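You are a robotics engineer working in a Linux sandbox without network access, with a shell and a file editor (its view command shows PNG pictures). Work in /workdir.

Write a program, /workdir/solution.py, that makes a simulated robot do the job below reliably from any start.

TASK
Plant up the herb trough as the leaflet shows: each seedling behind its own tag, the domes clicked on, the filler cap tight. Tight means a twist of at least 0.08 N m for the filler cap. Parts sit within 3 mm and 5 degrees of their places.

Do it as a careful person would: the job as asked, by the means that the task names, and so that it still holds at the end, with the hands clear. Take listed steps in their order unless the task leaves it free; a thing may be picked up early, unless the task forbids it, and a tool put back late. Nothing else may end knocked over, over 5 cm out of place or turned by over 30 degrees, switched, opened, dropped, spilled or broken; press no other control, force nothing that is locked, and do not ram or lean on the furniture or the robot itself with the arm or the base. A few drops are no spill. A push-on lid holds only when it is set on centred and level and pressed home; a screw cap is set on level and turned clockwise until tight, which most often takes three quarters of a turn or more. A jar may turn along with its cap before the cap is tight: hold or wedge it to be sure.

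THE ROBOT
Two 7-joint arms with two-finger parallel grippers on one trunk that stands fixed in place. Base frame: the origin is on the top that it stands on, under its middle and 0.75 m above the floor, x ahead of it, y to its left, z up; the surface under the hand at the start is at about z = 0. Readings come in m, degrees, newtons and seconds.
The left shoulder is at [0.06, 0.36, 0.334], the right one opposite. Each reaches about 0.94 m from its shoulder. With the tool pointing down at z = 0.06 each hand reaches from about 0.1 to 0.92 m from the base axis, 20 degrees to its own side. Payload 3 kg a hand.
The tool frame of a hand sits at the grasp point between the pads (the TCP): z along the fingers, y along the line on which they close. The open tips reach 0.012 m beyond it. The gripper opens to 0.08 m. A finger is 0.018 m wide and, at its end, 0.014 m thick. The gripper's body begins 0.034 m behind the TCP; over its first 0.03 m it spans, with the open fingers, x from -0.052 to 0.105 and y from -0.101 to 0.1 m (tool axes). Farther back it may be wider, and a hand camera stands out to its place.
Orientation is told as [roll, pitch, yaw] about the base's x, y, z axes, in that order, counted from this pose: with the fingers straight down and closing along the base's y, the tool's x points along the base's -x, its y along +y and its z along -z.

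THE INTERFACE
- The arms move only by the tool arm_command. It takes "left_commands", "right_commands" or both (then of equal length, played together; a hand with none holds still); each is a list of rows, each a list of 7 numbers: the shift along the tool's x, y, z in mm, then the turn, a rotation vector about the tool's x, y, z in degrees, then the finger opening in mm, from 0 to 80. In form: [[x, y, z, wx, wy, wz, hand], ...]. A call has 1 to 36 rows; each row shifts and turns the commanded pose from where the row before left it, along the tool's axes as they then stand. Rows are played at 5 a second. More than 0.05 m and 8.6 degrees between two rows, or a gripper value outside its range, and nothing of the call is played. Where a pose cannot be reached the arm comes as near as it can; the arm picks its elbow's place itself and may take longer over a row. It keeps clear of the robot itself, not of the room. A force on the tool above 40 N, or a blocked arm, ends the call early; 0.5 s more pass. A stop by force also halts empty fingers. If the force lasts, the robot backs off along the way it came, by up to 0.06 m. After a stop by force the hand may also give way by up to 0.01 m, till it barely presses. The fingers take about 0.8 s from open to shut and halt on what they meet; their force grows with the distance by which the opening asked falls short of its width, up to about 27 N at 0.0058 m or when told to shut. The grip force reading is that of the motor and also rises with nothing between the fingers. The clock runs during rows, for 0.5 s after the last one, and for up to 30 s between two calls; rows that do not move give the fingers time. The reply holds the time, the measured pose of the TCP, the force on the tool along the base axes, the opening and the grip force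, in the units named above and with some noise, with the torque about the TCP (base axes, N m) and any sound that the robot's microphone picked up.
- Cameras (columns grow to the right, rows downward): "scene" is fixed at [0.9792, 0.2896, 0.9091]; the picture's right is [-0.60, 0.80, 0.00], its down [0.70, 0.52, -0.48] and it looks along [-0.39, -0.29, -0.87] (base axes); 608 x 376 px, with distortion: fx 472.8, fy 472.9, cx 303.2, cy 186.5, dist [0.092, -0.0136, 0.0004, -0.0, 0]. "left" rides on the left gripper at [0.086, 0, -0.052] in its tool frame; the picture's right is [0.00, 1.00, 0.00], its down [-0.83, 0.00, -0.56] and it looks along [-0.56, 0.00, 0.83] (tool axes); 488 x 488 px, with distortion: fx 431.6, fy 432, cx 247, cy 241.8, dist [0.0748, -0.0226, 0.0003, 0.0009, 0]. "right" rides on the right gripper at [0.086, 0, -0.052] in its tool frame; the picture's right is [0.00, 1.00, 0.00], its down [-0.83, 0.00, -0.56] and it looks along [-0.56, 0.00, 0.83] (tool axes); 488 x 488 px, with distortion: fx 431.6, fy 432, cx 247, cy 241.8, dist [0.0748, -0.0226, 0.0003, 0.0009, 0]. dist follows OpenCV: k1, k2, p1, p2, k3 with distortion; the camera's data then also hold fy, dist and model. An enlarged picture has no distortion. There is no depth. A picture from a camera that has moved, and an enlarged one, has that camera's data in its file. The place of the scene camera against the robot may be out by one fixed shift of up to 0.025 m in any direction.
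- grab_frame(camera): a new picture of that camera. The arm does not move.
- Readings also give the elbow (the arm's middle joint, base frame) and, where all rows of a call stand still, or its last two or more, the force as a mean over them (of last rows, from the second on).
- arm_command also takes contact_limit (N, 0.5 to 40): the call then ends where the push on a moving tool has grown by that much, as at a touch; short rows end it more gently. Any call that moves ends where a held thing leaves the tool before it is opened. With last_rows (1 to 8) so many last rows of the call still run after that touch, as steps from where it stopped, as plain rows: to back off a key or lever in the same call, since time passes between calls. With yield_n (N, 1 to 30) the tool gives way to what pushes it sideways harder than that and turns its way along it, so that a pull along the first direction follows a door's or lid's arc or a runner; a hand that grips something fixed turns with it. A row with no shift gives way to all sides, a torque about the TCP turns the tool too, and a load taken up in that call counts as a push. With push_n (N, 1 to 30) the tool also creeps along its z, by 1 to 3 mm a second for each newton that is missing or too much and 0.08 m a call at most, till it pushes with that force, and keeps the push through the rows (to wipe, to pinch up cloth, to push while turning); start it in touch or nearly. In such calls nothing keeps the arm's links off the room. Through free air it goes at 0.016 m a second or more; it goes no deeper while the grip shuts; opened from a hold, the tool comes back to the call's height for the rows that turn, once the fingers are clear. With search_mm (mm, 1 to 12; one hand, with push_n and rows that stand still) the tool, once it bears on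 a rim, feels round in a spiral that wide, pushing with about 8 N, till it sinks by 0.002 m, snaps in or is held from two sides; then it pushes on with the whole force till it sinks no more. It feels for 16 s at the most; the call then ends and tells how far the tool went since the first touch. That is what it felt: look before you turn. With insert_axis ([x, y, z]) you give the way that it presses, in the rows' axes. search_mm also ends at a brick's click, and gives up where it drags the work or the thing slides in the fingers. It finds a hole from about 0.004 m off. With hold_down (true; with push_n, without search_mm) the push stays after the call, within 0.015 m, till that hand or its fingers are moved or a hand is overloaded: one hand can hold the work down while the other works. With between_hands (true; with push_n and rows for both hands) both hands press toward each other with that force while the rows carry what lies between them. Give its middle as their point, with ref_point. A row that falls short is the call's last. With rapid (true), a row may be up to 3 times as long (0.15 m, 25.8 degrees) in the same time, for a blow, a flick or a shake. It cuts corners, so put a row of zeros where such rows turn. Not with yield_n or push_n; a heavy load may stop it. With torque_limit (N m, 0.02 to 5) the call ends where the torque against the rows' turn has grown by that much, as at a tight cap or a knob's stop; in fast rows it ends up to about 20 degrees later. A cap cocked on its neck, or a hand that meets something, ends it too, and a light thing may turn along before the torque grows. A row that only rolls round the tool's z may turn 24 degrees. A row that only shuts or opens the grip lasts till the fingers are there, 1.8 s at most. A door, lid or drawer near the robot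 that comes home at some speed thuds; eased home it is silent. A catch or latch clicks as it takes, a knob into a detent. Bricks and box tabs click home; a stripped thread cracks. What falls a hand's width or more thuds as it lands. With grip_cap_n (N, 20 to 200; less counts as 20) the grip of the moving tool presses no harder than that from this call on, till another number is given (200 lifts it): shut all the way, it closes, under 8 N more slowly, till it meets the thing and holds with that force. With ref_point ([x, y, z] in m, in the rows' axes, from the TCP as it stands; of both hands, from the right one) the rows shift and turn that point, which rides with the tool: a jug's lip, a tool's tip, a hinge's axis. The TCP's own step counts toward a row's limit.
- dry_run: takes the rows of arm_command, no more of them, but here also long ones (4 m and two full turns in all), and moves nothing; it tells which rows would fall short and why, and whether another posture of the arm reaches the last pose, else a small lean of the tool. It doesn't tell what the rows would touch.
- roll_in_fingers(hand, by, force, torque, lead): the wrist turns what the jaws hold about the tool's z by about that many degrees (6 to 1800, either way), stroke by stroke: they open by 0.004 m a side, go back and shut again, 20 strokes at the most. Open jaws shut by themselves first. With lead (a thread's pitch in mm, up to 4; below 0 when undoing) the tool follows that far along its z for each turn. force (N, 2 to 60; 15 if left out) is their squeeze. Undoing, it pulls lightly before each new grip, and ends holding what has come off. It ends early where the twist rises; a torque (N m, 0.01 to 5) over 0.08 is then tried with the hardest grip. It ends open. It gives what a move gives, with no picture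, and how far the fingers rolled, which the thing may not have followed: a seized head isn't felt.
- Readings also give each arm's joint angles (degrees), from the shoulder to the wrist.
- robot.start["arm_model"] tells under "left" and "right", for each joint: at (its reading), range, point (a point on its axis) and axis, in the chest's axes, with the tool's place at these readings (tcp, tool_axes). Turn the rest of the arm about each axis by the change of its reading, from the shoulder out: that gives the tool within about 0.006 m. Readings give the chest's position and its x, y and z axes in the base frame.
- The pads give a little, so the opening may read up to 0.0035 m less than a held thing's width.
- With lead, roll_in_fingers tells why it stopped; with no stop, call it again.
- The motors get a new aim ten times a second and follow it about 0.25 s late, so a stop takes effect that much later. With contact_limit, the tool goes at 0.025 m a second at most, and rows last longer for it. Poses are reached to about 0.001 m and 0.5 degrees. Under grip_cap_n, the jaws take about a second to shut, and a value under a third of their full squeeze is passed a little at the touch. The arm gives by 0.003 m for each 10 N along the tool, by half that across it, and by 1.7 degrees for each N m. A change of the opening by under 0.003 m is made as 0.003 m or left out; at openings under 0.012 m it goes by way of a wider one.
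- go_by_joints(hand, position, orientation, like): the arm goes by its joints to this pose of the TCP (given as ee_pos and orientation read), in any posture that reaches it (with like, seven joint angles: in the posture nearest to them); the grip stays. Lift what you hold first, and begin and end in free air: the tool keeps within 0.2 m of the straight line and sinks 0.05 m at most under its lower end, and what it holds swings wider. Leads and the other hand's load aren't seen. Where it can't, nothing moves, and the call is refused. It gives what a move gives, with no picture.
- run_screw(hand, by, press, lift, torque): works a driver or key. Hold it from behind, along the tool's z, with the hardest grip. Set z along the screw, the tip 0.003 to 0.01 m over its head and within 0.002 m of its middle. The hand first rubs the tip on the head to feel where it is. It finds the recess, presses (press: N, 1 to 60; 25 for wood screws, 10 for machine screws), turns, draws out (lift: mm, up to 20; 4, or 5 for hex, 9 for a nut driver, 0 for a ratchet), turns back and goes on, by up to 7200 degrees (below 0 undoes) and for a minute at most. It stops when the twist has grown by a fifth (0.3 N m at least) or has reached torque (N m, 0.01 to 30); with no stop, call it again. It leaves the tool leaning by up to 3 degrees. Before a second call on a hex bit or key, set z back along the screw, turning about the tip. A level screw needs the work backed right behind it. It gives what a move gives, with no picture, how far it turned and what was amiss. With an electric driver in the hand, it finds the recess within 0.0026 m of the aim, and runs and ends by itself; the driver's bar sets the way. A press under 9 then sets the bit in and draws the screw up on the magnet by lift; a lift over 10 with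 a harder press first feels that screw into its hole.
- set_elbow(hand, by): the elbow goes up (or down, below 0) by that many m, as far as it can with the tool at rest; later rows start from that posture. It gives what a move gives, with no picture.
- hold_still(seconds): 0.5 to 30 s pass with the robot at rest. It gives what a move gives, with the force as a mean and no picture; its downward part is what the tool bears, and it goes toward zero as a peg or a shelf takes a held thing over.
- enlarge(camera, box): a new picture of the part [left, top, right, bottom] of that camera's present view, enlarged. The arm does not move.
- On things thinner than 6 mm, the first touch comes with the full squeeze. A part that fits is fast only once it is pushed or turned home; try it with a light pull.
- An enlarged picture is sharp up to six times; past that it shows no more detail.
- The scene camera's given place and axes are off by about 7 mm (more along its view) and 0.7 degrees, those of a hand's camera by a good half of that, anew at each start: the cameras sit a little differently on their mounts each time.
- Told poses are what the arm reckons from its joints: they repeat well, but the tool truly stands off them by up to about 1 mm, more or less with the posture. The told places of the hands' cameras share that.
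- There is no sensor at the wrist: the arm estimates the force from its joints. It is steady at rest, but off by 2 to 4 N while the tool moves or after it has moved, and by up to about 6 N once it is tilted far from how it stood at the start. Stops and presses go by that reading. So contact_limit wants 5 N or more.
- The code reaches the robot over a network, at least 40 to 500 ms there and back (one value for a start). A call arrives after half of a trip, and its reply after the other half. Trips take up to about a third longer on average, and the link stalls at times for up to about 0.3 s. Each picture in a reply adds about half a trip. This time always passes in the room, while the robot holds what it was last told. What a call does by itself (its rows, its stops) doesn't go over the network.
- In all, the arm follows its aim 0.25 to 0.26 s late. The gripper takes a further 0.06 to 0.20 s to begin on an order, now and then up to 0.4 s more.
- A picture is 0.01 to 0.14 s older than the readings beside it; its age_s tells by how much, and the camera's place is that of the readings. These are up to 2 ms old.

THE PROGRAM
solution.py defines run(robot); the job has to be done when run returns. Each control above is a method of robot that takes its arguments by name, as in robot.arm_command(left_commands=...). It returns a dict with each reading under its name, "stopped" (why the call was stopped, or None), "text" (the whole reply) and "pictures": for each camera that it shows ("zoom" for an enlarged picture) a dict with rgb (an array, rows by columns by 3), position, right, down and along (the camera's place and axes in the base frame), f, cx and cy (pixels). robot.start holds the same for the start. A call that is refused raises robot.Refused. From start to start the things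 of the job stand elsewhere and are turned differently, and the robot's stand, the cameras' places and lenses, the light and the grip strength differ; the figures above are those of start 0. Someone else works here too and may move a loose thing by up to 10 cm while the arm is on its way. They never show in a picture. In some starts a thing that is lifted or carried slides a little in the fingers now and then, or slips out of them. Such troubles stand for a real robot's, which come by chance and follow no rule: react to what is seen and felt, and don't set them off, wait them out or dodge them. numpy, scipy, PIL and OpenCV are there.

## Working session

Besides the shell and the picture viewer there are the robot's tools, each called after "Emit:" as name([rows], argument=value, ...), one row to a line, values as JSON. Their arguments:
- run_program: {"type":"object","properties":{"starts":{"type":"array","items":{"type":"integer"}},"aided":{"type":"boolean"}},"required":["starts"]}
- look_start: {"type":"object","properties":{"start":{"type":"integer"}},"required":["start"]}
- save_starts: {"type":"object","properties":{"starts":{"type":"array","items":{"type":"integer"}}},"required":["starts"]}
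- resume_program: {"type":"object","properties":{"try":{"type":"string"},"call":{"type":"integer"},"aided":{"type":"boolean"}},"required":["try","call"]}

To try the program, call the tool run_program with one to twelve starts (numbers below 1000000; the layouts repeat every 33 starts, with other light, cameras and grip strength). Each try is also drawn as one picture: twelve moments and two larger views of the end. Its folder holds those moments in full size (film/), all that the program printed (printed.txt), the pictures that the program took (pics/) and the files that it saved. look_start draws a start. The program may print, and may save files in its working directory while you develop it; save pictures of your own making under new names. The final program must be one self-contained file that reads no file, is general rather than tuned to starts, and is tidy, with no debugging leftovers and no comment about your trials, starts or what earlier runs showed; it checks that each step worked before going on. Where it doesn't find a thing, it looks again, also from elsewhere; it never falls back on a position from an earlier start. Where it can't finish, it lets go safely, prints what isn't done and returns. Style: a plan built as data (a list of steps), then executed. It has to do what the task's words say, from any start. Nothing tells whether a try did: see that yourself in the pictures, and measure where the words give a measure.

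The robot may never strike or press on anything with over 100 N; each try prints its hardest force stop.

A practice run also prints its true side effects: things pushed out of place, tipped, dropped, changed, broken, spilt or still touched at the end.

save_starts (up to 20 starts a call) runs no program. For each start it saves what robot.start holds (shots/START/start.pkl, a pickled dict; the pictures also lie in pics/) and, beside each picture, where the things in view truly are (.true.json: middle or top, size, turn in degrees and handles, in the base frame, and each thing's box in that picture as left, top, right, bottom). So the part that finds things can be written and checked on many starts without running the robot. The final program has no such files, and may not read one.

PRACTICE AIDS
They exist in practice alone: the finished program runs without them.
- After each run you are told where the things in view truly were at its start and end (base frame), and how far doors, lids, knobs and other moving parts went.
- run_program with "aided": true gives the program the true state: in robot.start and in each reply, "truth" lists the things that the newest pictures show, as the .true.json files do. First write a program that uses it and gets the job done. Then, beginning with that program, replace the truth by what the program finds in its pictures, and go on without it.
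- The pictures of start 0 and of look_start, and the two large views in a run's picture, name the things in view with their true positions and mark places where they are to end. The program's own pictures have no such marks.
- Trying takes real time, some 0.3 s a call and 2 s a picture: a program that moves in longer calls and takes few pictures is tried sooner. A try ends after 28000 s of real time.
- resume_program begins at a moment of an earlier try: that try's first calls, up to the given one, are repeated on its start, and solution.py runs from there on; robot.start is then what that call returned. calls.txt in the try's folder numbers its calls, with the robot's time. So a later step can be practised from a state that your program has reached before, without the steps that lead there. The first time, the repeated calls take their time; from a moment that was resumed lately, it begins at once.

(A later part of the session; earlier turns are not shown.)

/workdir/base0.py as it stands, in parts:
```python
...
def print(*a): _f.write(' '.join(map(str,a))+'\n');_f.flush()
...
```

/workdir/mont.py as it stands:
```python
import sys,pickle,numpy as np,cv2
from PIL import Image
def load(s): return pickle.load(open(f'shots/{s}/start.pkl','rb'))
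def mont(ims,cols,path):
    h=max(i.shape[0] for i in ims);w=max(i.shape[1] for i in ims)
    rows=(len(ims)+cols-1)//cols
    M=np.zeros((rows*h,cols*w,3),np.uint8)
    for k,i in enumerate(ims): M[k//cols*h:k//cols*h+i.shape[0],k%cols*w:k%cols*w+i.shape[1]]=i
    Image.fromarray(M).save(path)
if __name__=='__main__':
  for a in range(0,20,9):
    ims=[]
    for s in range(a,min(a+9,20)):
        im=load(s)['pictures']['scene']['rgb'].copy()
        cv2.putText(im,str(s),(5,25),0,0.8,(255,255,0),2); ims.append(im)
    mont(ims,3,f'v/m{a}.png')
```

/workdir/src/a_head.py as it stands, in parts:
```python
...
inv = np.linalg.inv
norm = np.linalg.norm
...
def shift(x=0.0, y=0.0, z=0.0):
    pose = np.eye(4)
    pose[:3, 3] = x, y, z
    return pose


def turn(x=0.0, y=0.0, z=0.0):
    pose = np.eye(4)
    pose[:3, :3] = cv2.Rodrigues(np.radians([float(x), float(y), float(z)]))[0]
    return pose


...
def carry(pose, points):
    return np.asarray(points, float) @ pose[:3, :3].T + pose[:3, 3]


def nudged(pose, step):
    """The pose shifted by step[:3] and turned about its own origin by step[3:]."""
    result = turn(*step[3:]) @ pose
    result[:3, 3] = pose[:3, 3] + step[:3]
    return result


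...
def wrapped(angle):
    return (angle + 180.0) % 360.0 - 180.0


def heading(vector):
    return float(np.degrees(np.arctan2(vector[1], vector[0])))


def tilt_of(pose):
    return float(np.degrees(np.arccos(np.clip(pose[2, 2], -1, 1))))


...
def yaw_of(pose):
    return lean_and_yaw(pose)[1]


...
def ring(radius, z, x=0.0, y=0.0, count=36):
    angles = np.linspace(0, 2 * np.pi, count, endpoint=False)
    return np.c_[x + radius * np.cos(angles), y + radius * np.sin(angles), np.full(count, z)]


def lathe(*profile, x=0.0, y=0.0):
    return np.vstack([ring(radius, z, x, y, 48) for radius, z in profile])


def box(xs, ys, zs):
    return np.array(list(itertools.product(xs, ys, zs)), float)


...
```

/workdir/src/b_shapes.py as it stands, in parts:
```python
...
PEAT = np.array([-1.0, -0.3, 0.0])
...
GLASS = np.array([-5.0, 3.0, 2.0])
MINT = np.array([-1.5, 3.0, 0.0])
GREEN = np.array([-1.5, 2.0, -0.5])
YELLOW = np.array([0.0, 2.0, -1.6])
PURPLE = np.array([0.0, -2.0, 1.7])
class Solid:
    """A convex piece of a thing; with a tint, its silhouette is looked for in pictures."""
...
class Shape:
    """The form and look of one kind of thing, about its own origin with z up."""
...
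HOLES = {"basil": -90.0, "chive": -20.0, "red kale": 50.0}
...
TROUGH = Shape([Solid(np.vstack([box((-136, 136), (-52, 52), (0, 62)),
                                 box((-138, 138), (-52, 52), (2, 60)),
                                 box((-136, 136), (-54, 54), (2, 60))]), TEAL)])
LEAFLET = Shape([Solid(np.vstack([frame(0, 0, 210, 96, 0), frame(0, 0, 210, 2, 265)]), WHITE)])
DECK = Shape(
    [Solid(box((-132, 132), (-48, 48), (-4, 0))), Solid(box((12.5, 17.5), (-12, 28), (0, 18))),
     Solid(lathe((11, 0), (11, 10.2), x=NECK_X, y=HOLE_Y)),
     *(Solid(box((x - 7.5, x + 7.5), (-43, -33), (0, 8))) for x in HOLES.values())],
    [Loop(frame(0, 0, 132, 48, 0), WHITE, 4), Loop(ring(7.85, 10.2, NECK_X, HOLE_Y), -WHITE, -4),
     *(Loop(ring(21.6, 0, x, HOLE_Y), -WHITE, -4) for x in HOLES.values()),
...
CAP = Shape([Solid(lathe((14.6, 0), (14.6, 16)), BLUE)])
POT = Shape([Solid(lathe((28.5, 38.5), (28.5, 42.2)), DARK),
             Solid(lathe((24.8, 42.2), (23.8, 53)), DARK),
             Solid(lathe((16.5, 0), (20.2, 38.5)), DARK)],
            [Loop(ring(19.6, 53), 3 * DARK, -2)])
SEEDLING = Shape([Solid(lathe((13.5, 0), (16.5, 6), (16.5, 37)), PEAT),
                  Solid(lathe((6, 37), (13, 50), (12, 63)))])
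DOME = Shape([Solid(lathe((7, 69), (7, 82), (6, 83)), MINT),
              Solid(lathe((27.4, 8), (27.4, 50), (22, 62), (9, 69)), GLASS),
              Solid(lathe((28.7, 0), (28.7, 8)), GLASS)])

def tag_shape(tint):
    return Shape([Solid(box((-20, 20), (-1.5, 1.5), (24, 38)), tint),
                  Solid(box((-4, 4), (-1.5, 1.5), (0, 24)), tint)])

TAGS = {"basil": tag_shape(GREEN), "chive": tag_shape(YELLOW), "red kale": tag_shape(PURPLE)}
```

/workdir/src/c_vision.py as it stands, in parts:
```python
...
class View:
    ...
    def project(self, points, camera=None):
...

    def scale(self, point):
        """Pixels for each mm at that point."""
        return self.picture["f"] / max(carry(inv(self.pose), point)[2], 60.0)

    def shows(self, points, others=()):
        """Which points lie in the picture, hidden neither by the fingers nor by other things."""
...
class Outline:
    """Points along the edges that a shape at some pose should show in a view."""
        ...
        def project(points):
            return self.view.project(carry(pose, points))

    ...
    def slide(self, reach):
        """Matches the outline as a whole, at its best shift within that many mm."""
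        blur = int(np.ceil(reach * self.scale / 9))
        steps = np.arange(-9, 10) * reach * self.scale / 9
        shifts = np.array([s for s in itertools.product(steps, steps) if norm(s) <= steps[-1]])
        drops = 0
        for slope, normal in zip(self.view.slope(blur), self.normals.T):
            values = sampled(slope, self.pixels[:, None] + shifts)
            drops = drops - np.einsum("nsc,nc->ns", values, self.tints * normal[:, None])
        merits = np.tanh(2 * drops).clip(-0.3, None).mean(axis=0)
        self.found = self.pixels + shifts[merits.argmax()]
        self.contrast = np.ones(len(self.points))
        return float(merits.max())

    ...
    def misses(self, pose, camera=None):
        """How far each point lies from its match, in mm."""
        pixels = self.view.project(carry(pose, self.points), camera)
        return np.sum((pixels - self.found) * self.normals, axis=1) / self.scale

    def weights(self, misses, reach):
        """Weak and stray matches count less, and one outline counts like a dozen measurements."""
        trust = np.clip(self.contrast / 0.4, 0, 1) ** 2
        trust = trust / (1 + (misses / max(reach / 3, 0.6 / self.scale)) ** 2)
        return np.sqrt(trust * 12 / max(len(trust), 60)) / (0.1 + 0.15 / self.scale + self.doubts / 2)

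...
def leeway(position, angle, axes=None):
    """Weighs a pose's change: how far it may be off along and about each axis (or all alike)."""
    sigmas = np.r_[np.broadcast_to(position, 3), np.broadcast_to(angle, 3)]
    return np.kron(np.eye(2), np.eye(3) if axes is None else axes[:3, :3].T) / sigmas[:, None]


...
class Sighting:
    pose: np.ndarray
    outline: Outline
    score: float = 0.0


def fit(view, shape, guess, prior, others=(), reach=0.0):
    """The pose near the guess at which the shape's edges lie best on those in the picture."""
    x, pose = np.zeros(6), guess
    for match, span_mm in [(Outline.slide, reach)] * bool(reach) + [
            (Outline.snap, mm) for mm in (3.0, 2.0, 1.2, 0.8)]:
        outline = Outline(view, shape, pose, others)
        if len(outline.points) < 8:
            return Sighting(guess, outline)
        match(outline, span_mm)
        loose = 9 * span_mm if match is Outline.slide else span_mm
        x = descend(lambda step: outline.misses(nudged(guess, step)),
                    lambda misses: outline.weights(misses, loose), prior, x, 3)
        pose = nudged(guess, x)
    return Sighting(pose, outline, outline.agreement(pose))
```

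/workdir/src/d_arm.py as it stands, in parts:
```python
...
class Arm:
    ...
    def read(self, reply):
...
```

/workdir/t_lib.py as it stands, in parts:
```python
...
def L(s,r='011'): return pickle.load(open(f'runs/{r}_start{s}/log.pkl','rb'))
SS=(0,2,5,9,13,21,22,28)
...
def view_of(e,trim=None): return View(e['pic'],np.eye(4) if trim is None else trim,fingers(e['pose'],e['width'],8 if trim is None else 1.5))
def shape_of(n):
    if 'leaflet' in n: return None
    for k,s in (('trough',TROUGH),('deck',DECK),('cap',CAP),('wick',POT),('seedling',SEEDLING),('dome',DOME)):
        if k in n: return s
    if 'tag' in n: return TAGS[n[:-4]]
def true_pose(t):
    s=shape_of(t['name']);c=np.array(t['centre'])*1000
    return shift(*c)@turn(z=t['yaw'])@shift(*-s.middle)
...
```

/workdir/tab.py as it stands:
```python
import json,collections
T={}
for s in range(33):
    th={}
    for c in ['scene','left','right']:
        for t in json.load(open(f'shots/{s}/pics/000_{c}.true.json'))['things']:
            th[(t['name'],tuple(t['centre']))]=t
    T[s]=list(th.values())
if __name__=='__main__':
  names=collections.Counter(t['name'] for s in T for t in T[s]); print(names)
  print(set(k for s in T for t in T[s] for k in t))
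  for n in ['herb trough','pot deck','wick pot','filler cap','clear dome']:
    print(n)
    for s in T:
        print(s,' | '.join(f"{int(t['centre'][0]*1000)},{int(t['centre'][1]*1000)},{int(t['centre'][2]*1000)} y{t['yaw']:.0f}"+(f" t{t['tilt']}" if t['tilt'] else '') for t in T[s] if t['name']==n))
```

View /workdir/v/a.png

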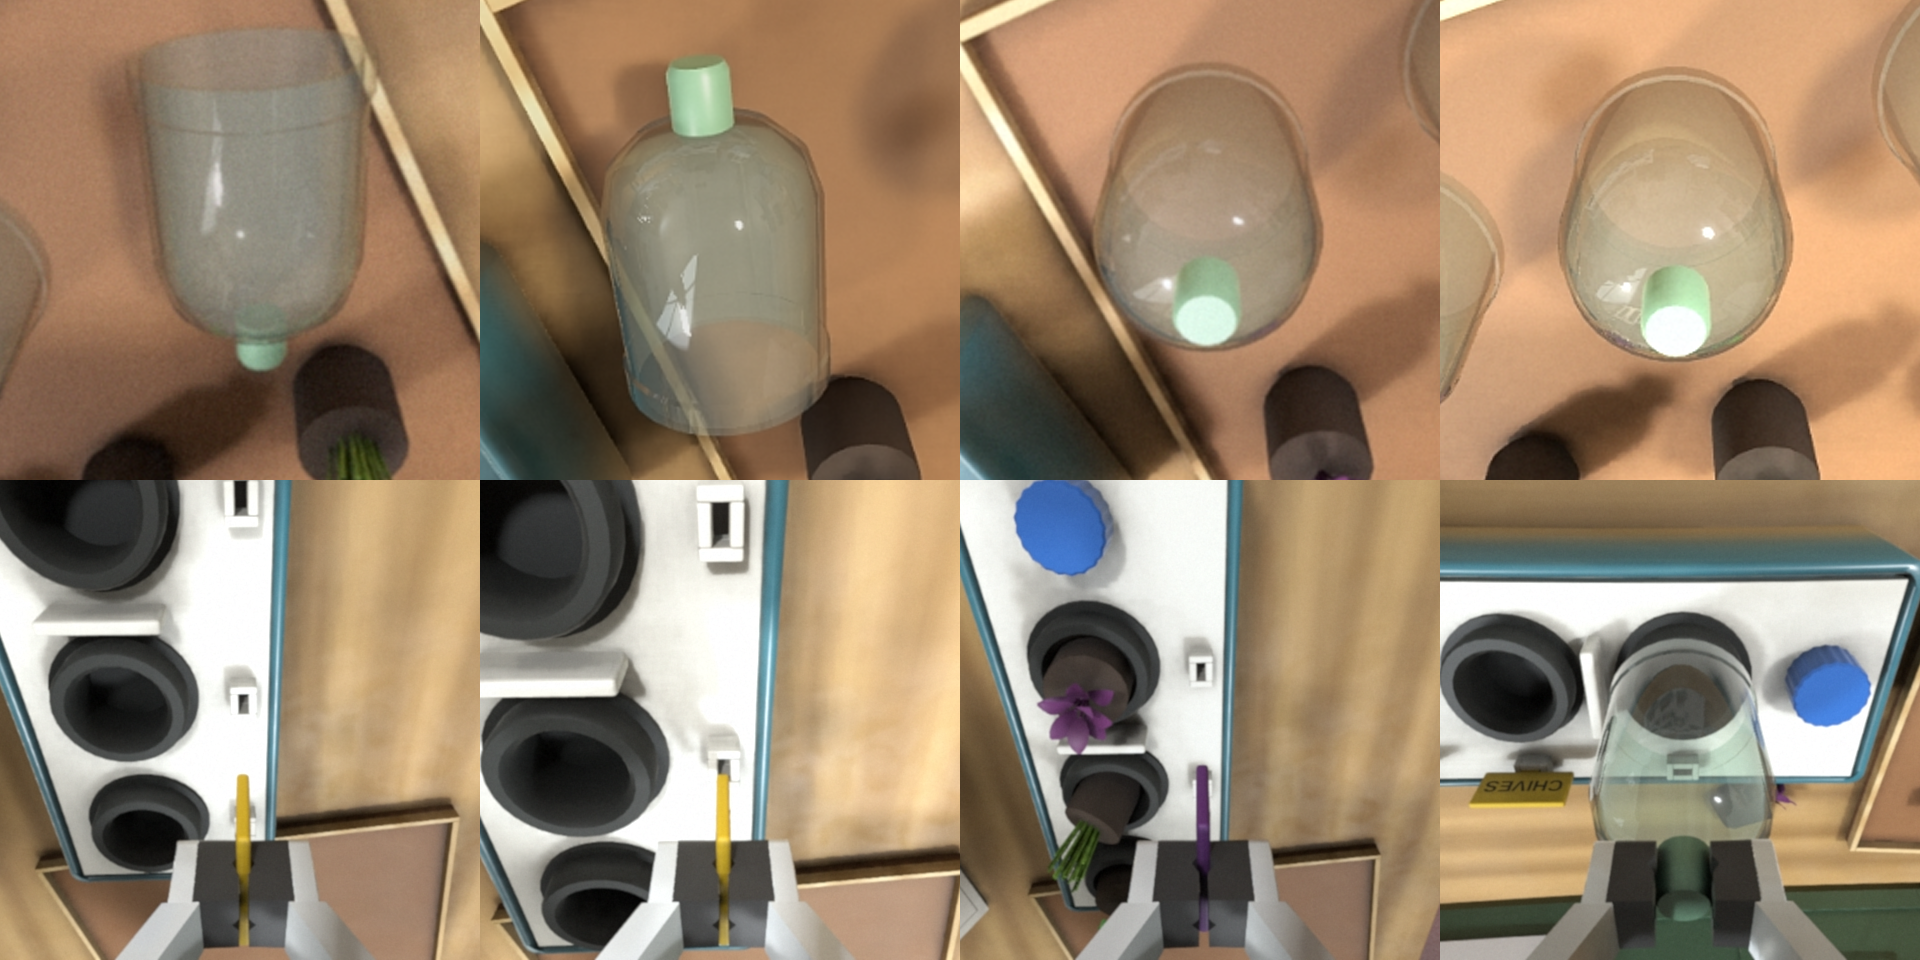

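```bash
cd /workdir && python - <<'E'
p='src/b_shapes.py';s=open(p).read()
a=s.index("def tag_shape")
s=s[:a]+'''RACK = Shape([Solid(box((-10, 10), (-8, 8), (-1, 18)))])


def tag_shape(tint, *more):
    return Shape([Solid(box((-20, 20), (-1.5, 1.5), (24, 38)), tint),
                  Solid(box((-4, 4), (-1.5, 1.5), (0, 24)), tint), *more])


# A paint is a range of log(red / green), log(blue / green) and lightness against the picture's.
PAINTS = {
    "white": ((-0.14, -0.2, 0.12), (0.13, 0.12, 3)), "paper": ((-0.14, -0.19, -0.4), (0.1, 0.1, 3)),
    "teal": ((-2, -0.2, -3), (-0.12, 0.25, 3)), "blue": ((-2, 0.12, -3), (-0.08, 2, 3)),
    "black": ((-0.12, -0.2, -3), (0.1, 0.1, -0.3)), "mint": ((-0.4, -0.36, 0.15), (0.0, 0.03, 3)),
    "green": ((-2, -3, -3), (-0.3, -0.45, 3)), "olive": ((-0.33, -3, -3), (-0.03, -0.5, 3)),
    "purple": ((0.15, 0.12, -3), (2, 2, 3)), "yellow": ((-0.08, -3, -0.6), (0.36, -0.7, 3)),
    "lime": ((-2, -3, -3), (-0.12, -0.35, 3)),
}


@dataclass(eq=False)
class Kind:
    """What a sort of thing looks like."""
    name: str
    shape: Shape
    paint: str
    level: float  # height on the thing at which its paint shows
    patch: float = 0.0  # radius of that patch of paint; none for the large oblong things
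    standing: Shape = None  # its shape where it stands in a rack


KINDS = {kind.name: kind for kind in [
    Kind("trough", TROUGH, "teal", 62), Kind("deck", DECK, "white", 0),
    Kind("leaflet", LEAFLET, "paper", 0), Kind("filler cap", CAP, "blue", 12, 15),
    Kind("pot", POT, "black", 42, 28), Kind("dome", DOME, "mint", 77, 7),
    *(Kind(f"{herb} seedling", SEEDLING, paint, 52, 12)
      for herb, paint in zip(HOLES, ("green", "olive", "purple"))),
    *(Kind(f"{herb} tag", tag_shape(tint), paint, 32, 12, tag_shape(tint, *RACK.solids))
      for herb, paint, tint in zip(HOLES, ("lime", "yellow", "purple"), (GREEN, YELLOW, PURPLE))),
]}


@dataclass(eq=False)
class Thing:
    kind: Kind
    shape: Shape
    pose: np.ndarray = None
'''
s=s.replace("lathe((27.4, 8), (27.4, 50), (22, 62), (9, 69))","lathe((27, 8), (27, 49), (24, 59), (18, 66), (8, 70))")
open(p,'w').write(s)
p='src/c_vision.py';s=open(p).read()
s=s.replace('''    def scale(self, point):''','''    def onto(self, pixels, height):
        """The points at that height which show at these pixels."""
        lens = self.picture
        flat = (np.reshape(pixels, (-1, 1, 2)) - (lens["cx"], lens["cy"])) / lens["f"]
        flat = cv2.undistortPoints(flat, np.eye(3), lens.get("dist"))[:, 0]
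        lines = np.c_[flat, np.ones(len(flat))] @ self.pose[:3, :3].T
        return self.eye + lines * (height - self.eye[2]) / np.minimum(lines[:, 2:], -0.05)

    def painted(self, paint):
        """1 where the picture has that paint, else 0."""
        soft = cv2.GaussianBlur(self.log, (0, 0), 0.8)
        light = soft.mean(axis=2)
        colours = np.dstack([soft[..., ::2] - soft[..., 1:2], light - np.median(light)])
        low, high = PAINTS[paint]
        return ((colours >= low) & (colours <= high)).all(axis=2).astype(np.uint8)

    def scale(self, point):''')
s=s.replace("    pose: np.ndarray\n    outline: Outline\n","    shape: Shape\n    pose: np.ndarray\n    outline: Outline\n").replace("Sighting(guess, outline)","Sighting(shape, guess, outline)").replace("Sighting(pose, outline,","Sighting(shape, pose, outline,")
s=s.replace('''        blur = int(np.ceil(reach''','''        if len(self.points) < 8:
            return 0.0
        blur = int(np.ceil(reach''')
s+='''

# ---------------------------------------------------------------- finding things

FLOOR = 4.0  # about the height of the table and of the trays' floors


def resting_leeway(shape, pose):
    """How a loose thing may be placed, given the way in which it rests."""
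    if shape is DECK:
        return leeway(20, 8)
    if tilt_of(pose) > 45:
        return leeway((15, 15, 4), (0.5, 7, 15), turn(z=heading(pose[:, 2])))
    return leeway((15, 15, 3), (0.7, 0.7, 10))


def oblong_guesses(view, kind):
    """Poses that put a corner of the thing on a corner of a large area of its paint."""
    base = 20.0 if kind.shape is DECK else 0.0
    scale = view.picture["f"] / (view.eye[2] - base - kind.level)
    mask = cv2.morphologyEx(view.painted(kind.paint), cv2.MORPH_OPEN, np.ones((3, 3)))
    mask = cv2.morphologyEx(mask, cv2.MORPH_CLOSE, np.ones((5, 5)))
    half = kind.shape.corners.max(axis=0)
    for contour in cv2.findContours(mask, cv2.RETR_EXTERNAL, cv2.CHAIN_APPROX_SIMPLE)[0]:
        if cv2.contourArea(cv2.convexHull(contour)) < 6000 * scale ** 2:
            continue
        corners = view.onto(cv2.approxPolyDP(contour, 3, True), base + kind.level)
        guesses = []
        for a, b in zip(corners, np.roll(corners, -1, axis=0)):
            for quarter in range(4) if norm(b - a) > 60 else ():
                along, across = half[quarter % 2], half[1 - quarter % 2]
                guesses += [(kind.shape, shift(*end[:2], base) @ turn(z=heading(b - a))
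                             @ shift(way * along, across) @ turn(z=90 * quarter))
                            for end, way in ((a, 1), (b, -1))]
        yield guesses


def patch_guesses(view, kind, others):
    """For each patch of the thing's paint, the ways in which it could stand or lie there."""
    size = kind.patch * view.picture["f"] / (view.eye[2] - kind.level)
    mask = view.painted(kind.paint).astype(np.float32)
    bumps = cv2.GaussianBlur(mask, (0, 0), 0.7 * size) - cv2.GaussianBlur(mask, (0, 0), 1.6 * size)
    peaks = np.argwhere((bumps > 0.03) & (bumps == cv2.dilate(bumps, np.ones((int(2 * size),) * 2))))
    peaks = sorted(peaks, key=lambda peak: -bumps[tuple(peak)])
    if kind.standing:
        rests = [(kind.standing, shift(z=6) @ turn(z=yaw)) for yaw in range(0, 180, 15)]
        fallen = shift(z=FLOOR + 1.5) @ turn(y=90) @ turn(z=90)
    else:
        rests = [(kind.shape, shift(z=FLOOR))]
        fallen = shift(z=FLOOR + kind.shape.corners[:, 0].max()) @ turn(y=90)
    rests += [(kind.shape, turn(z=yaw) @ fallen) for yaw in range(0, 360, 20)]
    for peak in peaks[:8]:
        guesses = []
        for shape, rest in rests:
            mark = carry(rest, [0, 0, kind.level])
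            guesses.append((shape, shift(*(view.onto(peak[::-1], mark[2])[0] - mark)) @ rest))
        if view.shows(carry(guesses[0][1], [[0, 0, kind.level]]), others)[0]:
            yield guesses


def overlap(a, b):
    """Whether the middle of either thing lies within the other's bounds."""
    for one, other in ((a, b), (b, a)):
        middle = carry(inv(other.pose) @ one.pose, one.shape.middle) - other.shape.middle
        if np.all(abs(middle) < other.shape.corners.max(axis=0) - other.shape.middle + 4):
            return True
    return False


def search(view, kind, others):
    """Sightings of things of that kind in a picture taken from above, the best first."""
    def promise(guess):
        outline = Outline(view, *guess, ())
        return outline.slide(reach) * min(1.0, 0.5 + outline.seen)

    reach, found = 9.0 if kind.patch else 14.0, []
    for guesses in patch_guesses(view, kind, others) if kind.patch else oblong_guesses(view, kind):
        tries = []
        for shape, pose in sorted(guesses, key=promise)[-3:]:
            pose = fit(view, shape, pose, resting_leeway(shape, pose), others, reach).pose
            tries.append(fit(view, shape, pose, resting_leeway(shape, pose), others))
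        found += sorted(tries, key=lambda sighting: sighting.score)[-1:]
    return sorted(found, key=lambda sighting: -sighting.score)
'''
open(p,'w').write(s)
p='t_lib.py';s=open(p).read()
s=s.replace("return TAGS[n[:-4]]","return KINDS[n].standing")
s+='''
def kind_of(n):
    if 'leaflet' in n: return 'leaflet'
    return {'herb trough':'trough','pot deck':'deck','wick pot':'pot','clear dome':'dome'}.get(n,n)
from tab import T
'''
open(p,'w').write(s)
E
cat > t4.py <<'E'
from t_lib import *
import collections,sys
from multiprocessing import Pool
cv2.setNumThreads(1)
E=[(s,k,e) for s in SS for k,e in enumerate(L(s)[:4])]
names=sys.argv[1:] or list(KINDS)
def job(i):
    s,k,e=E[i];v=view_of(e);out=[]
    for n in names:
        t0=time.time();F=search(v,KINDS[n],[]);dt=time.time()-t0
        tr=[t for t in T[s] if kind_of(t['name'])==n];hit=set()
        for f in F:
            c=carry(f.pose,KINDS[n].shape.middle);d=[norm(c[:2]-np.array(t['centre'][:2])*1000) for t in tr]
            j=int(np.argmin(d)) if d else None;good=bool(d) and d[j]<(25 if n=='leaflet' else 15) and abs(tilt_of(f.pose)-tr[j]['tilt'])<25
            if good and n=='deck': good=abs(wrapped(yaw_of(f.pose)-tr[j]['yaw']))<10
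            if good: hit.add(j)
            out.append((n,'T' if good else 'F',round(f.score,2),round(f.outline.seen,2),s,k,c.round().astype(int).tolist()))
        for j,t in enumerate(tr):
            c=np.array(t['centre'])*1000
            if j not in hit and v.shows(c+ring(20,0,count=6)).all(): out.append((n,'M',0,0,s,k,c.round().tolist()))
        out.append((n,'t',dt))
    return out
with Pool(2) as p: R=sum(p.map(job,range(len(E))),[])
for n in names:
    r=[x for x in R if x[0]==n];print('==',n,'time',round(np.mean([x[2] for x in r if x[1]=='t']),2),'true',sum(x[1]=='T' for x in r))
    print(' lowT',sorted(x[2:6] for x in r if x[1]=='T')[:6]);print(' hiF',sorted(x[2:] for x in r if x[1]=='F')[::-1][:5]);print(' miss',[x[4:] for x in r if x[1]=='M'])
E
OMP_NUM_THREADS=1 python t4.py
```

```text
== trough time 0.13 true 16
 lowT [(0.0, 0.04, 21, 2), (0.4, 0.33, 21, 3), (0.64, 0.16, 5, 2), (0.84, 0.3, 22, 2), (0.87, 0.3, 28, 3), (0.91, 0.24, 13, 1)]
 hiF [(0.9, 0.15, 0, 3, [648, -31, 31]), (0.74, 0.27, 13, 2, [570, -231, 31])]
 miss []
== deck time 0.69 true 16
 lowT [(0.99, 0.5, 9, 2), (0.99, 0.88, 28, 1), (1.0, 0.42, 28, 2), (1.0, 0.6, 0, 2), (1.0, 0.66, 2, 0), (1.0, 0.68, 21, 2)]
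 hiF [(1.0, 0.11, 21, 0, [218, 104, 27]), (1.0, 0.06, 5, 3, [659, -55, 27]), (0.95, 0.11, 0, 0, [227, 138, 29]), (0.93, 0.07, 28, 0, [531, -518, 26]), (0.91, 0.09, 9, 0, [132, 67, 46])]
 miss []
== leaflet time 0.31 true 0
 lowT []
 hiF [(1.0, 0.28, 13, 2, [255, -252, 132]), (1.0, 0.27, 5, 0, [243, -89, 132]), (1.0, 0.26, 13, 0, [257, -269, 132]), (1.0, 0.23, 28, 0, [227, -48, 132]), (1.0, 0.22, 2, 0, [202, -30, 132])]
 miss []
== filler cap time 0.23 true 16
 lowT [(0.71, 1.0, 22, 2), (0.89, 1.0, 13, 2), (0.94, 1.0, 22, 0), (0.94, 1.0, 22, 1), (0.96, 1.0, 21, 2), (1.0, 0.77, 5, 0)]
 hiF [(0.89, 0.54, 5, 1, [553, -314, 28]), (0.67, 1.0, 2, 3, [428, 58, 20]), (0.58, 1.0, 22, 0, [580, -152, 22]), (0.52, 1.0, 22, 0, [574, -20, 21]), (0.51, 1.0, 28, 0, [590, -83, 23])]
 miss []
== pot time 0.72 true 39
 lowT [(0.8, 0.39, 2, 0), (0.84, 0.39, 5, 0), (0.89, 1.0, 9, 1), (0.91, 0.79, 21, 0), (0.91, 0.87, 9, 1), (0.91, 1.0, 22, 2)]
 hiF [(1.0, 1.0, 22, 2, [437, -400, 26]), (1.0, 1.0, 22, 1, [436, -399, 25]), (0.95, 1.0, 0, 1, [355, -347, 24]), (0.93, 1.0, 0, 0, [354, -349, 24]), (0.9, 1.0, 0, 2, [355, -348, 25])]
 miss [(9, 0, [482.0, -378.0, 32.0])]
== dome time 1.2 true 26
 lowT [(0.45, 1.0, 22, 0), (0.51, 1.0, 5, 3), (0.59, 1.0, 5, 3), (0.63, 1.0, 22, 3), (0.66, 1.0, 2, 3), (0.66, 1.0, 9, 3)]
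 hiF [(0.61, 0.38, 5, 3, [548, 12, 40]), (0.55, 0.37, 5, 3, [543, -13, 27]), (0.49, 0.59, 13, 0, [542, -341, 28]), (0.48, 0.35, 21, 0, [257, 86, 24]), (0.48, 0.27, 9, 0, [224, -158, 43])]
 miss []
== basil seedling time 0.17 true 7
 lowT [(0.91, 1.0, 5, 3), (0.95, 1.0, 9, 3), (0.97, 1.0, 0, 3), (0.98, 1.0, 21, 3), (0.99, 1.0, 2, 3), (0.99, 1.0, 22, 3)]
 hiF [(0.79, 0.42, 0, 2, [268, -141, 16]), (0.61, 0.28, 0, 0, [234, -181, 20]), (0.6, 1.0, 13, 2, [325, -187, 22]), (0.59, 0.59, 22, 2, [214, -154, 28]), (0.55, 1.0, 2, 0, [277, -146, 30])]
 miss []
== chive seedling time 0.15 true 8
 lowT [(0.95, 1.0, 22, 3), (0.98, 1.0, 5, 3), (1.0, 1.0, 0, 3), (1.0, 1.0, 2, 3), (1.0, 1.0, 9, 3), (1.0, 1.0, 13, 3)]
 hiF [(0.99, 1.0, 28, 3, [533, 311, 37]), (0.99, 1.0, 22, 3, [562, 151, 38]), (0.99, 1.0, 2, 3, [494, 302, 38]), (0.99, 1.0, 0, 3, [562, 241, 40]), (0.98, 1.0, 21, 3, [549, 230, 37])]
 miss []
== red kale seedling time 0.16 true 6
 lowT [(0.94, 1.0, 9, 3), (0.96, 1.0, 5, 3), (0.99, 1.0, 0, 3), (1.0, 1.0, 2, 3), (1.0, 1.0, 21, 3), (1.0, 1.0, 28, 3)]
 hiF [(0.77, 1.0, 13, 0, [320, -363, 0]), (0.77, 0.25, 21, 0, [234, -149, 19]), (0.66, 0.48, 0, 0, [250, -135, 25]), (0.63, 1.0, 13, 2, [322, -379, 25]), (0.63, 1.0, 5, 0, [321, -216, 32])]
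 miss []
== basil tag time 0.35 true 5
 lowT [(0.67, 1.0, 0, 3), (0.67, 1.0, 13, 3), (0.68, 1.0, 22, 3), (0.69, 1.0, 5, 3), (0.73, 1.0, 21, 3)]
 hiF [(0.85, 0.31, 2, 3, [235, 12, 26]), (0.54, 1.0, 13, 3, [428, 363, 25]), (0.48, 1.0, 13, 2, [215, -248, 26]), (0.47, 1.0, 22, 3, [574, 147, 26]), (0.47, 1.0, 5, 2, [326, -239, 25])]
 miss []
== chive tag time 0.13 true 6
 lowT [(0.87, 1.0, 28, 3), (0.93, 1.0, 0, 3), (0.96, 1.0, 5, 3), (0.98, 1.0, 21, 3), (1.0, 1.0, 2, 3), (1.0, 1.0, 9, 3)]
 hiF [(0.83, 0.62, 13, 0, [321, -386, 24]), (0.79, 1.0, 0, 2, [263, -169, 28]), (0.73, 1.0, 13, 2, [326, -369, 23]), (0.63, 1.0, 28, 0, [290, -177, 28]), (0.63, 1.0, 13, 1, [321, -382, 27])]
 miss []
== red kale tag time 0.2 true 7
 lowT [(0.67, 1.0, 0, 3), (0.7, 1.0, 22, 3), (0.77, 1.0, 5, 3), (0.91, 1.0, 9, 3), (0.91, 1.0, 28, 3), (0.95, 1.0, 2, 3)]
 hiF [(0.64, 1.0, 13, 0, [335, -357, 25]), (0.56, 1.0, 13, 2, [322, -367, 24]), (0.54, 1.0, 5, 2, [323, -202, 25]), (0.5, 1.0, 22, 2, [336, -238, 24]), (0.5, 1.0, 13, 2, [214, -308, 24])]
 miss []
```

```bash
cd /workdir && cat >> t_lib.py <<'E'
def crop(sg,r=None,k=320,label=''):
    v=sg.outline.view;c=carry(sg.pose,sg.shape.middle);u=v.project(c[None])[0];h=(r or sg.shape.radius*1.25)*v.scale(c);z=k/2/h
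    M=np.array([[z,0,k/2-u[0]*z],[0,z,k/2-u[1]*z]])
    im=cv2.warpAffine(v.picture['rgb'],M,(k,k),flags=cv2.INTER_CUBIC);o=sg.outline
    if len(o.points):
        uv=v.project(carry(sg.pose,o.points));ok=(abs(o.misses(sg.pose))<.4+.7/o.scale+o.doubts)
        for a,g,c in zip(uv,ok,o.contrast): cv2.circle(im,tuple(int(round(x*8)) for x in M@np.r_[a,1]),8,((0,255,0) if c>.25 else (0,128,255)) if g and c>.1 else (255,0,0),-1,cv2.LINE_AA,3)
    cv2.putText(im,f'{label} {sg.score:.2f} {o.seen:.2f}',(3,14),0,.45,(255,255,0),1);return im
E
cat > t5.py <<'E'
from t_lib import *
ims=[]
print({t['name'] for t in T[0]})
for s in (0,22,5):
    l=L(s);v=view_of(l[3])
    for n in('basil tag','red kale tag','dome'): ims+=[crop(f) for f in search(v,KINDS[n],[])[:1]]
    for k,nm in((6,'tag'),(5,'tag'),(9,'dome')):
        e=l[k];v=view_of(e);t=min([t for t in e['truth'] if nm in t['name'] and t['tilt']<9],key=lambda t:norm(np.array(t['centre'][:2])*1000-e['pose'][:2,3]))
        sh=shape_of(t['name']);g=true_pose(t);sg=fit(v,sh,g,resting_leeway(sh,g),reach=8);ims.append(crop(sg))
mont(ims,6,'v/a.png')
E
python t5.py
```

```text
{'basil seedling', 'pot deck', 'wick pot', 'red kale seedling', 'red kale tag', 'filler cap', 'herb trough', 'basil tag', 'chive seedling', 'clear dome', 'chive tag', 'parts tray'}
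```

View /workdir/v/a.png

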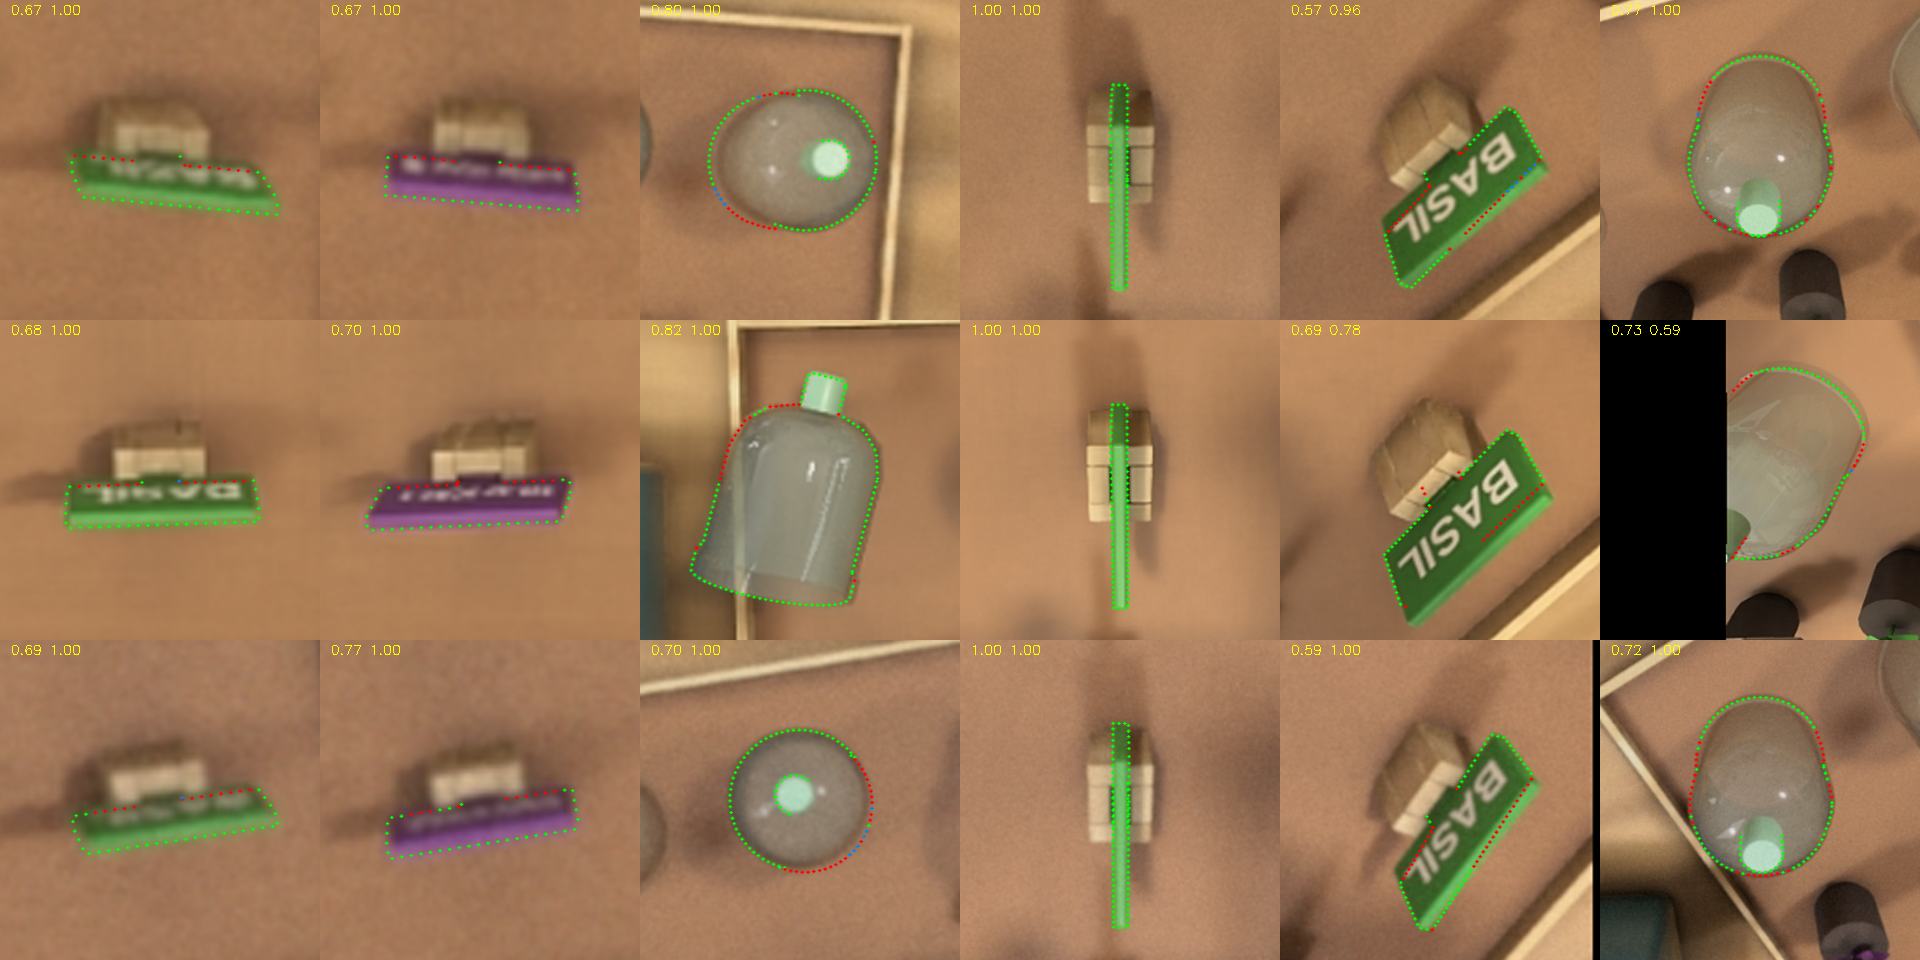

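```bash
cd /workdir && cat > tune.py <<'E'
from t_lib import *
def tune(make,par,cases,rounds=4,sig=3):
    """cases: (view,guess,prior). Gauss-Newton on shape parameters through normal offsets of the outline."""
    from scipy.spatial import cKDTree
    names=list(par);x0=np.array([par[n] for n in names],float);x=x0.copy()
    for it in range(rounds):
        sh=make(**dict(zip(names,x)));sh2=[make(**dict(zip(names,x+.3*e))) for e in np.eye(len(x))]
        H=np.eye(len(x))/sig**2;g=H@(x-x0);S=[]
        for v,G,pr,oth in cases:
            sg=fit(v,sh,G,pr,oth,reach=6);S.append(sg);o=sg.outline
            if sg.score<.4: continue
            m=o.misses(sg.pose);w=o.weights(m,2.0);uv=v.project(carry(sg.pose,o.points))
            Jp=np.column_stack([(o.misses(nudged(sg.pose,.01*e))-m)/.01 for e in np.eye(6)])
            def off(s2):
                o2=Outline(v,s2,sg.pose,oth);j=cKDTree(np.c_[o2.pixels,o2.normals*6]).query(np.c_[uv,o.normals*6])[1]
                return np.sum((o2.pixels[j]-uv)*(o2.normals[j]+o.normals)/2,1)/o.scale
            b=off(sh);Js=np.column_stack([((off(s2)-b)/.3).clip(-1.5,1.5) for s2 in sh2])
            A=Jp*w[:,None];B=Js*w[:,None];K=inv(A.T@A+pr.T@pr)
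            H+=B.T@B-B.T@A@K@A.T@B;g+=B.T@(m*w)
        print(dict(zip(names,x.round(2).tolist())),'score',np.mean([s.score for s in S]).round(3),len(S))
        x-=np.linalg.solve(H,g)
    return S
def cases_for(word,ks,lying=False):
    out=[]
    for s in SS:
        for k,e in enumerate(L(s)[:-1]):
            if not ks(e['tag']): continue
            v=view_of(e)
            for t in e['truth']:
                if word in t['name'] and 'leaflet' not in t['name'] and t['tilt']<9:
                    sh=shape_of(t['name']);g=true_pose(t)
                    if Outline(v,sh,g,()).seen>.95: out.append((v,g,leeway(10,(.5,.5,10)),()))
    return out
if __name__=='__main__':
    for n,tint in(('basil tag',GREEN),('chive tag',YELLOW),('red kale tag',PURPLE)):
        tune(lambda lo,t,w:Shape([Solid(box((-20,20),(-t,t),(lo,38)),tint),Solid(box((-w,w),(-t,t),(0,lo)),tint),*RACK.solids]),dict(lo=21,t=1.5,w=4),cases_for(n,lambda t:t!='survey'),3)
    tune(lambda r1,r2,r3,r4,rb,zb,k1,k0:Shape([Solid(lathe((k1,k0),(k1,82),(k1-1,83)),MINT),Solid(lathe((r1,8),(r2,49),(r3,59),(r4,66),(8,70)),GLASS),Solid(lathe((rb,zb),(rb,8)),GLASS)]),dict(r1=27,r2=27,r3=24,r4=18,rb=28,zb=0,k1=7,k0=69),cases_for('dome',lambda t:True))
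    tune(lambda r,rf,h:Shape([Solid(lathe((rf,0),(r,6),(16.5,h)),PEAT),SEEDLING.solids[1]]),dict(r=16.5,rf=13.5,h=37),cases_for('seedling',lambda t:t!='survey'),3)
E
OMP_NUM_THREADS=1 python tune.py; python -c "
from tab import T
print([(t['name'],t['size']) for t in T[3]])"
```

```text
{'lo': 21.0, 't': 1.5, 'w': 4.0} score 0.954 11
{'lo': 18.71, 't': 1.57, 'w': 4.61} score 0.999 11
{'lo': 18.72, 't': 1.56, 'w': 4.97} score 0.993 11
{'lo': 21.0, 't': 1.5, 'w': 4.0} score 0.845 22
{'lo': 20.11, 't': 1.63, 'w': 4.42} score 0.9 22
{'lo': 19.64, 't': 1.7, 'w': 4.63} score 0.926 22
{'lo': 21.0, 't': 1.5, 'w': 4.0} score 0.85 23
{'lo': 18.86, 't': 1.64, 'w': 4.56} score 0.987 23
{'lo': 18.73, 't': 1.62, 'w': 4.96} score 0.983 23
{'r1': 27.0, 'r2': 27.0, 'r3': 24.0, 'r4': 18.0, 'rb': 28.0, 'zb': 0.0, 'k1': 7.0, 'k0': 69.0} score 0.75 26
{'r1': 26.88, 'r2': 26.81, 'r3': 24.06, 'r4': 18.0, 'rb': 27.99, 'zb': 0.29, 'k1': 6.96, 'k0': 68.97} score 0.759 26
{'r1': 26.97, 'r2': 26.58, 'r3': 24.1, 'r4': 18.0, 'rb': 28.03, 'zb': 0.7, 'k1': 6.93, 'k0': 69.29} score 0.771 26
{'r1': 27.17, 'r2': 26.35, 'r3': 24.14, 'r4': 18.0, 'rb': 28.02, 'zb': 0.96, 'k1': 6.93, 'k0': 69.41} score 0.779 26
{'r': 16.5, 'rf': 13.5, 'h': 37.0} score 0.919 56
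{'r': 16.5, 'rf': 13.62, 'h': 36.99} score 0.919 56
{'r': 16.49, 'rf': 13.62, 'h': 37.0} score 0.915 56
[('herb trough', [0.276, 0.108, 0.062]), ('pot deck', [0.264, 0.096, 0.022]), ('wick pot', [0.057, 0.057, 0.053]), ('basil seedling', [0.033, 0.033, 0.062]), ('basil tag', [0.04, 0.003, 0.038]), ('wick pot', [0.057, 0.057, 0.053]), ('chive seedling', [0.033, 0.033, 0.066]), ('chive tag', [0.04, 0.003, 0.038]), ('wick pot', [0.057, 0.057, 0.053]), ('red kale seedling', [0.033, 0.033, 0.06]), ('red kale tag', [0.04, 0.003, 0.038]), ('filler cap', [0.03, 0.03, 0.016]), ('clear dome', [0.058, 0.058, 0.083]), ('clear dome', [0.058, 0.058, 0.083]), ('clear dome', [0.058, 0.058, 0.083]), ('parts tray', [0.27, 0.29, 0.024])]
```

```bash
cd /workdir && sed -i 's/(24, 38)), tint/(18.3, 38)), tint/; s/(0, 24)), tint/(0, 18.3)), tint/' src/b_shapes.py && cat > t6.py <<'E'
from tune import *
C=cases_for('dome',lambda t:t!='survey')
for G in(np.array([-5.,3,2]),np.array([-7.,2,1]),np.array([-8.,0,0]),np.array([-12.,6,2])):
    print(G)
    S=tune(lambda r1,r2,z2,r3,rb,k1,k0:Shape([Solid(lathe((k1,k0),(k1,82),(k1-1,83)),MINT),Solid(lathe((r1,8),(r2,z2),(r3,59),(18,66),(8,70)),G),Solid(lathe((rb,0),(rb,8)),G)]),dict(r1=27.4,r2=27.4,z2=49,r3=24.5,rb=28.7,k1=7,k0=69),C,3)
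    print('contrast',np.median([np.median(s.outline.contrast) for s in S]),np.array([s.pose[2,3] for s in S]))
    if G[0]==-7: ims=[crop(s,r=48,k=480) for s in S[:8]]
mont(ims,4,'v/a.png')
E
OMP_NUM_THREADS=1 python t6.py
```

```text
[-5.  3.  2.]
{'r1': 27.4, 'r2': 27.4, 'z2': 49.0, 'r3': 24.5, 'rb': 28.7, 'k1': 7.0, 'k0': 69.0} score 0.764 9
{'r1': 27.72, 'r2': 27.41, 'z2': 49.23, 'r3': 24.46, 'rb': 29.18, 'k1': 7.12, 'k0': 68.83} score 0.771 9
{'r1': 27.92, 'r2': 27.64, 'z2': 49.12, 'r3': 24.64, 'rb': 29.69, 'k1': 7.26, 'k0': 68.94} score 0.722 9
contrast 0.6301231069955975 [ 1.29 -5.03 -5.28  1.66 -0.79  0.66 -0.06 -3.96 -6.26]
[-7.  2.  1.]
{'r1': 27.4, 'r2': 27.4, 'z2': 49.0, 'r3': 24.5, 'rb': 28.7, 'k1': 7.0, 'k0': 69.0} score 0.881 9
{'r1': 27.14, 'r2': 27.21, 'z2': 48.69, 'r3': 24.49, 'rb': 28.55, 'k1': 6.73, 'k0': 68.88} score 0.868 9
{'r1': 26.91, 'r2': 27.51, 'z2': 48.6, 'r3': 24.91, 'rb': 28.67, 'k1': 6.83, 'k0': 69.05} score 0.913 9
contrast 0.8441838519647717 [ 8.25  3.46  3.4  -3.51  4.58  8.14  7.59  2.16  2.29]
[-8.  0.  0.]
{'r1': 27.4, 'r2': 27.4, 'z2': 49.0, 'r3': 24.5, 'rb': 28.7, 'k1': 7.0, 'k0': 69.0} score 0.824 9
{'r1': 27.2, 'r2': 27.86, 'z2': 48.79, 'r3': 25.16, 'rb': 29.03, 'k1': 6.98, 'k0': 68.72} score 0.902 9
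{'r1': 27.4, 'r2': 27.73, 'z2': 49.03, 'r3': 25.18, 'rb': 29.03, 'k1': 6.93, 'k0': 69.01} score 0.906 9
contrast 1.4700711444020271 [ 6.94  2.    1.95 -4.74  3.21  6.71  6.14  1.2   0.88]
[-12.   6.   2.]
{'r1': 27.4, 'r2': 27.4, 'z2': 49.0, 'r3': 24.5, 'rb': 28.7, 'k1': 7.0, 'k0': 69.0} score 0.863 9
{'r1': 27.13, 'r2': 26.97, 'z2': 48.76, 'r3': 24.32, 'rb': 28.27, 'k1': 6.66, 'k0': 68.93} score 0.862 9
{'r1': 26.74, 'r2': 27.09, 'z2': 48.13, 'r3': 24.43, 'rb': 28.34, 'k1': 6.66, 'k0': 68.8} score 0.874 9
contrast 0.9625742165371776 [ 9.85  5.26  5.32 -1.43  6.35  9.94  8.57  3.98  4.64]
```

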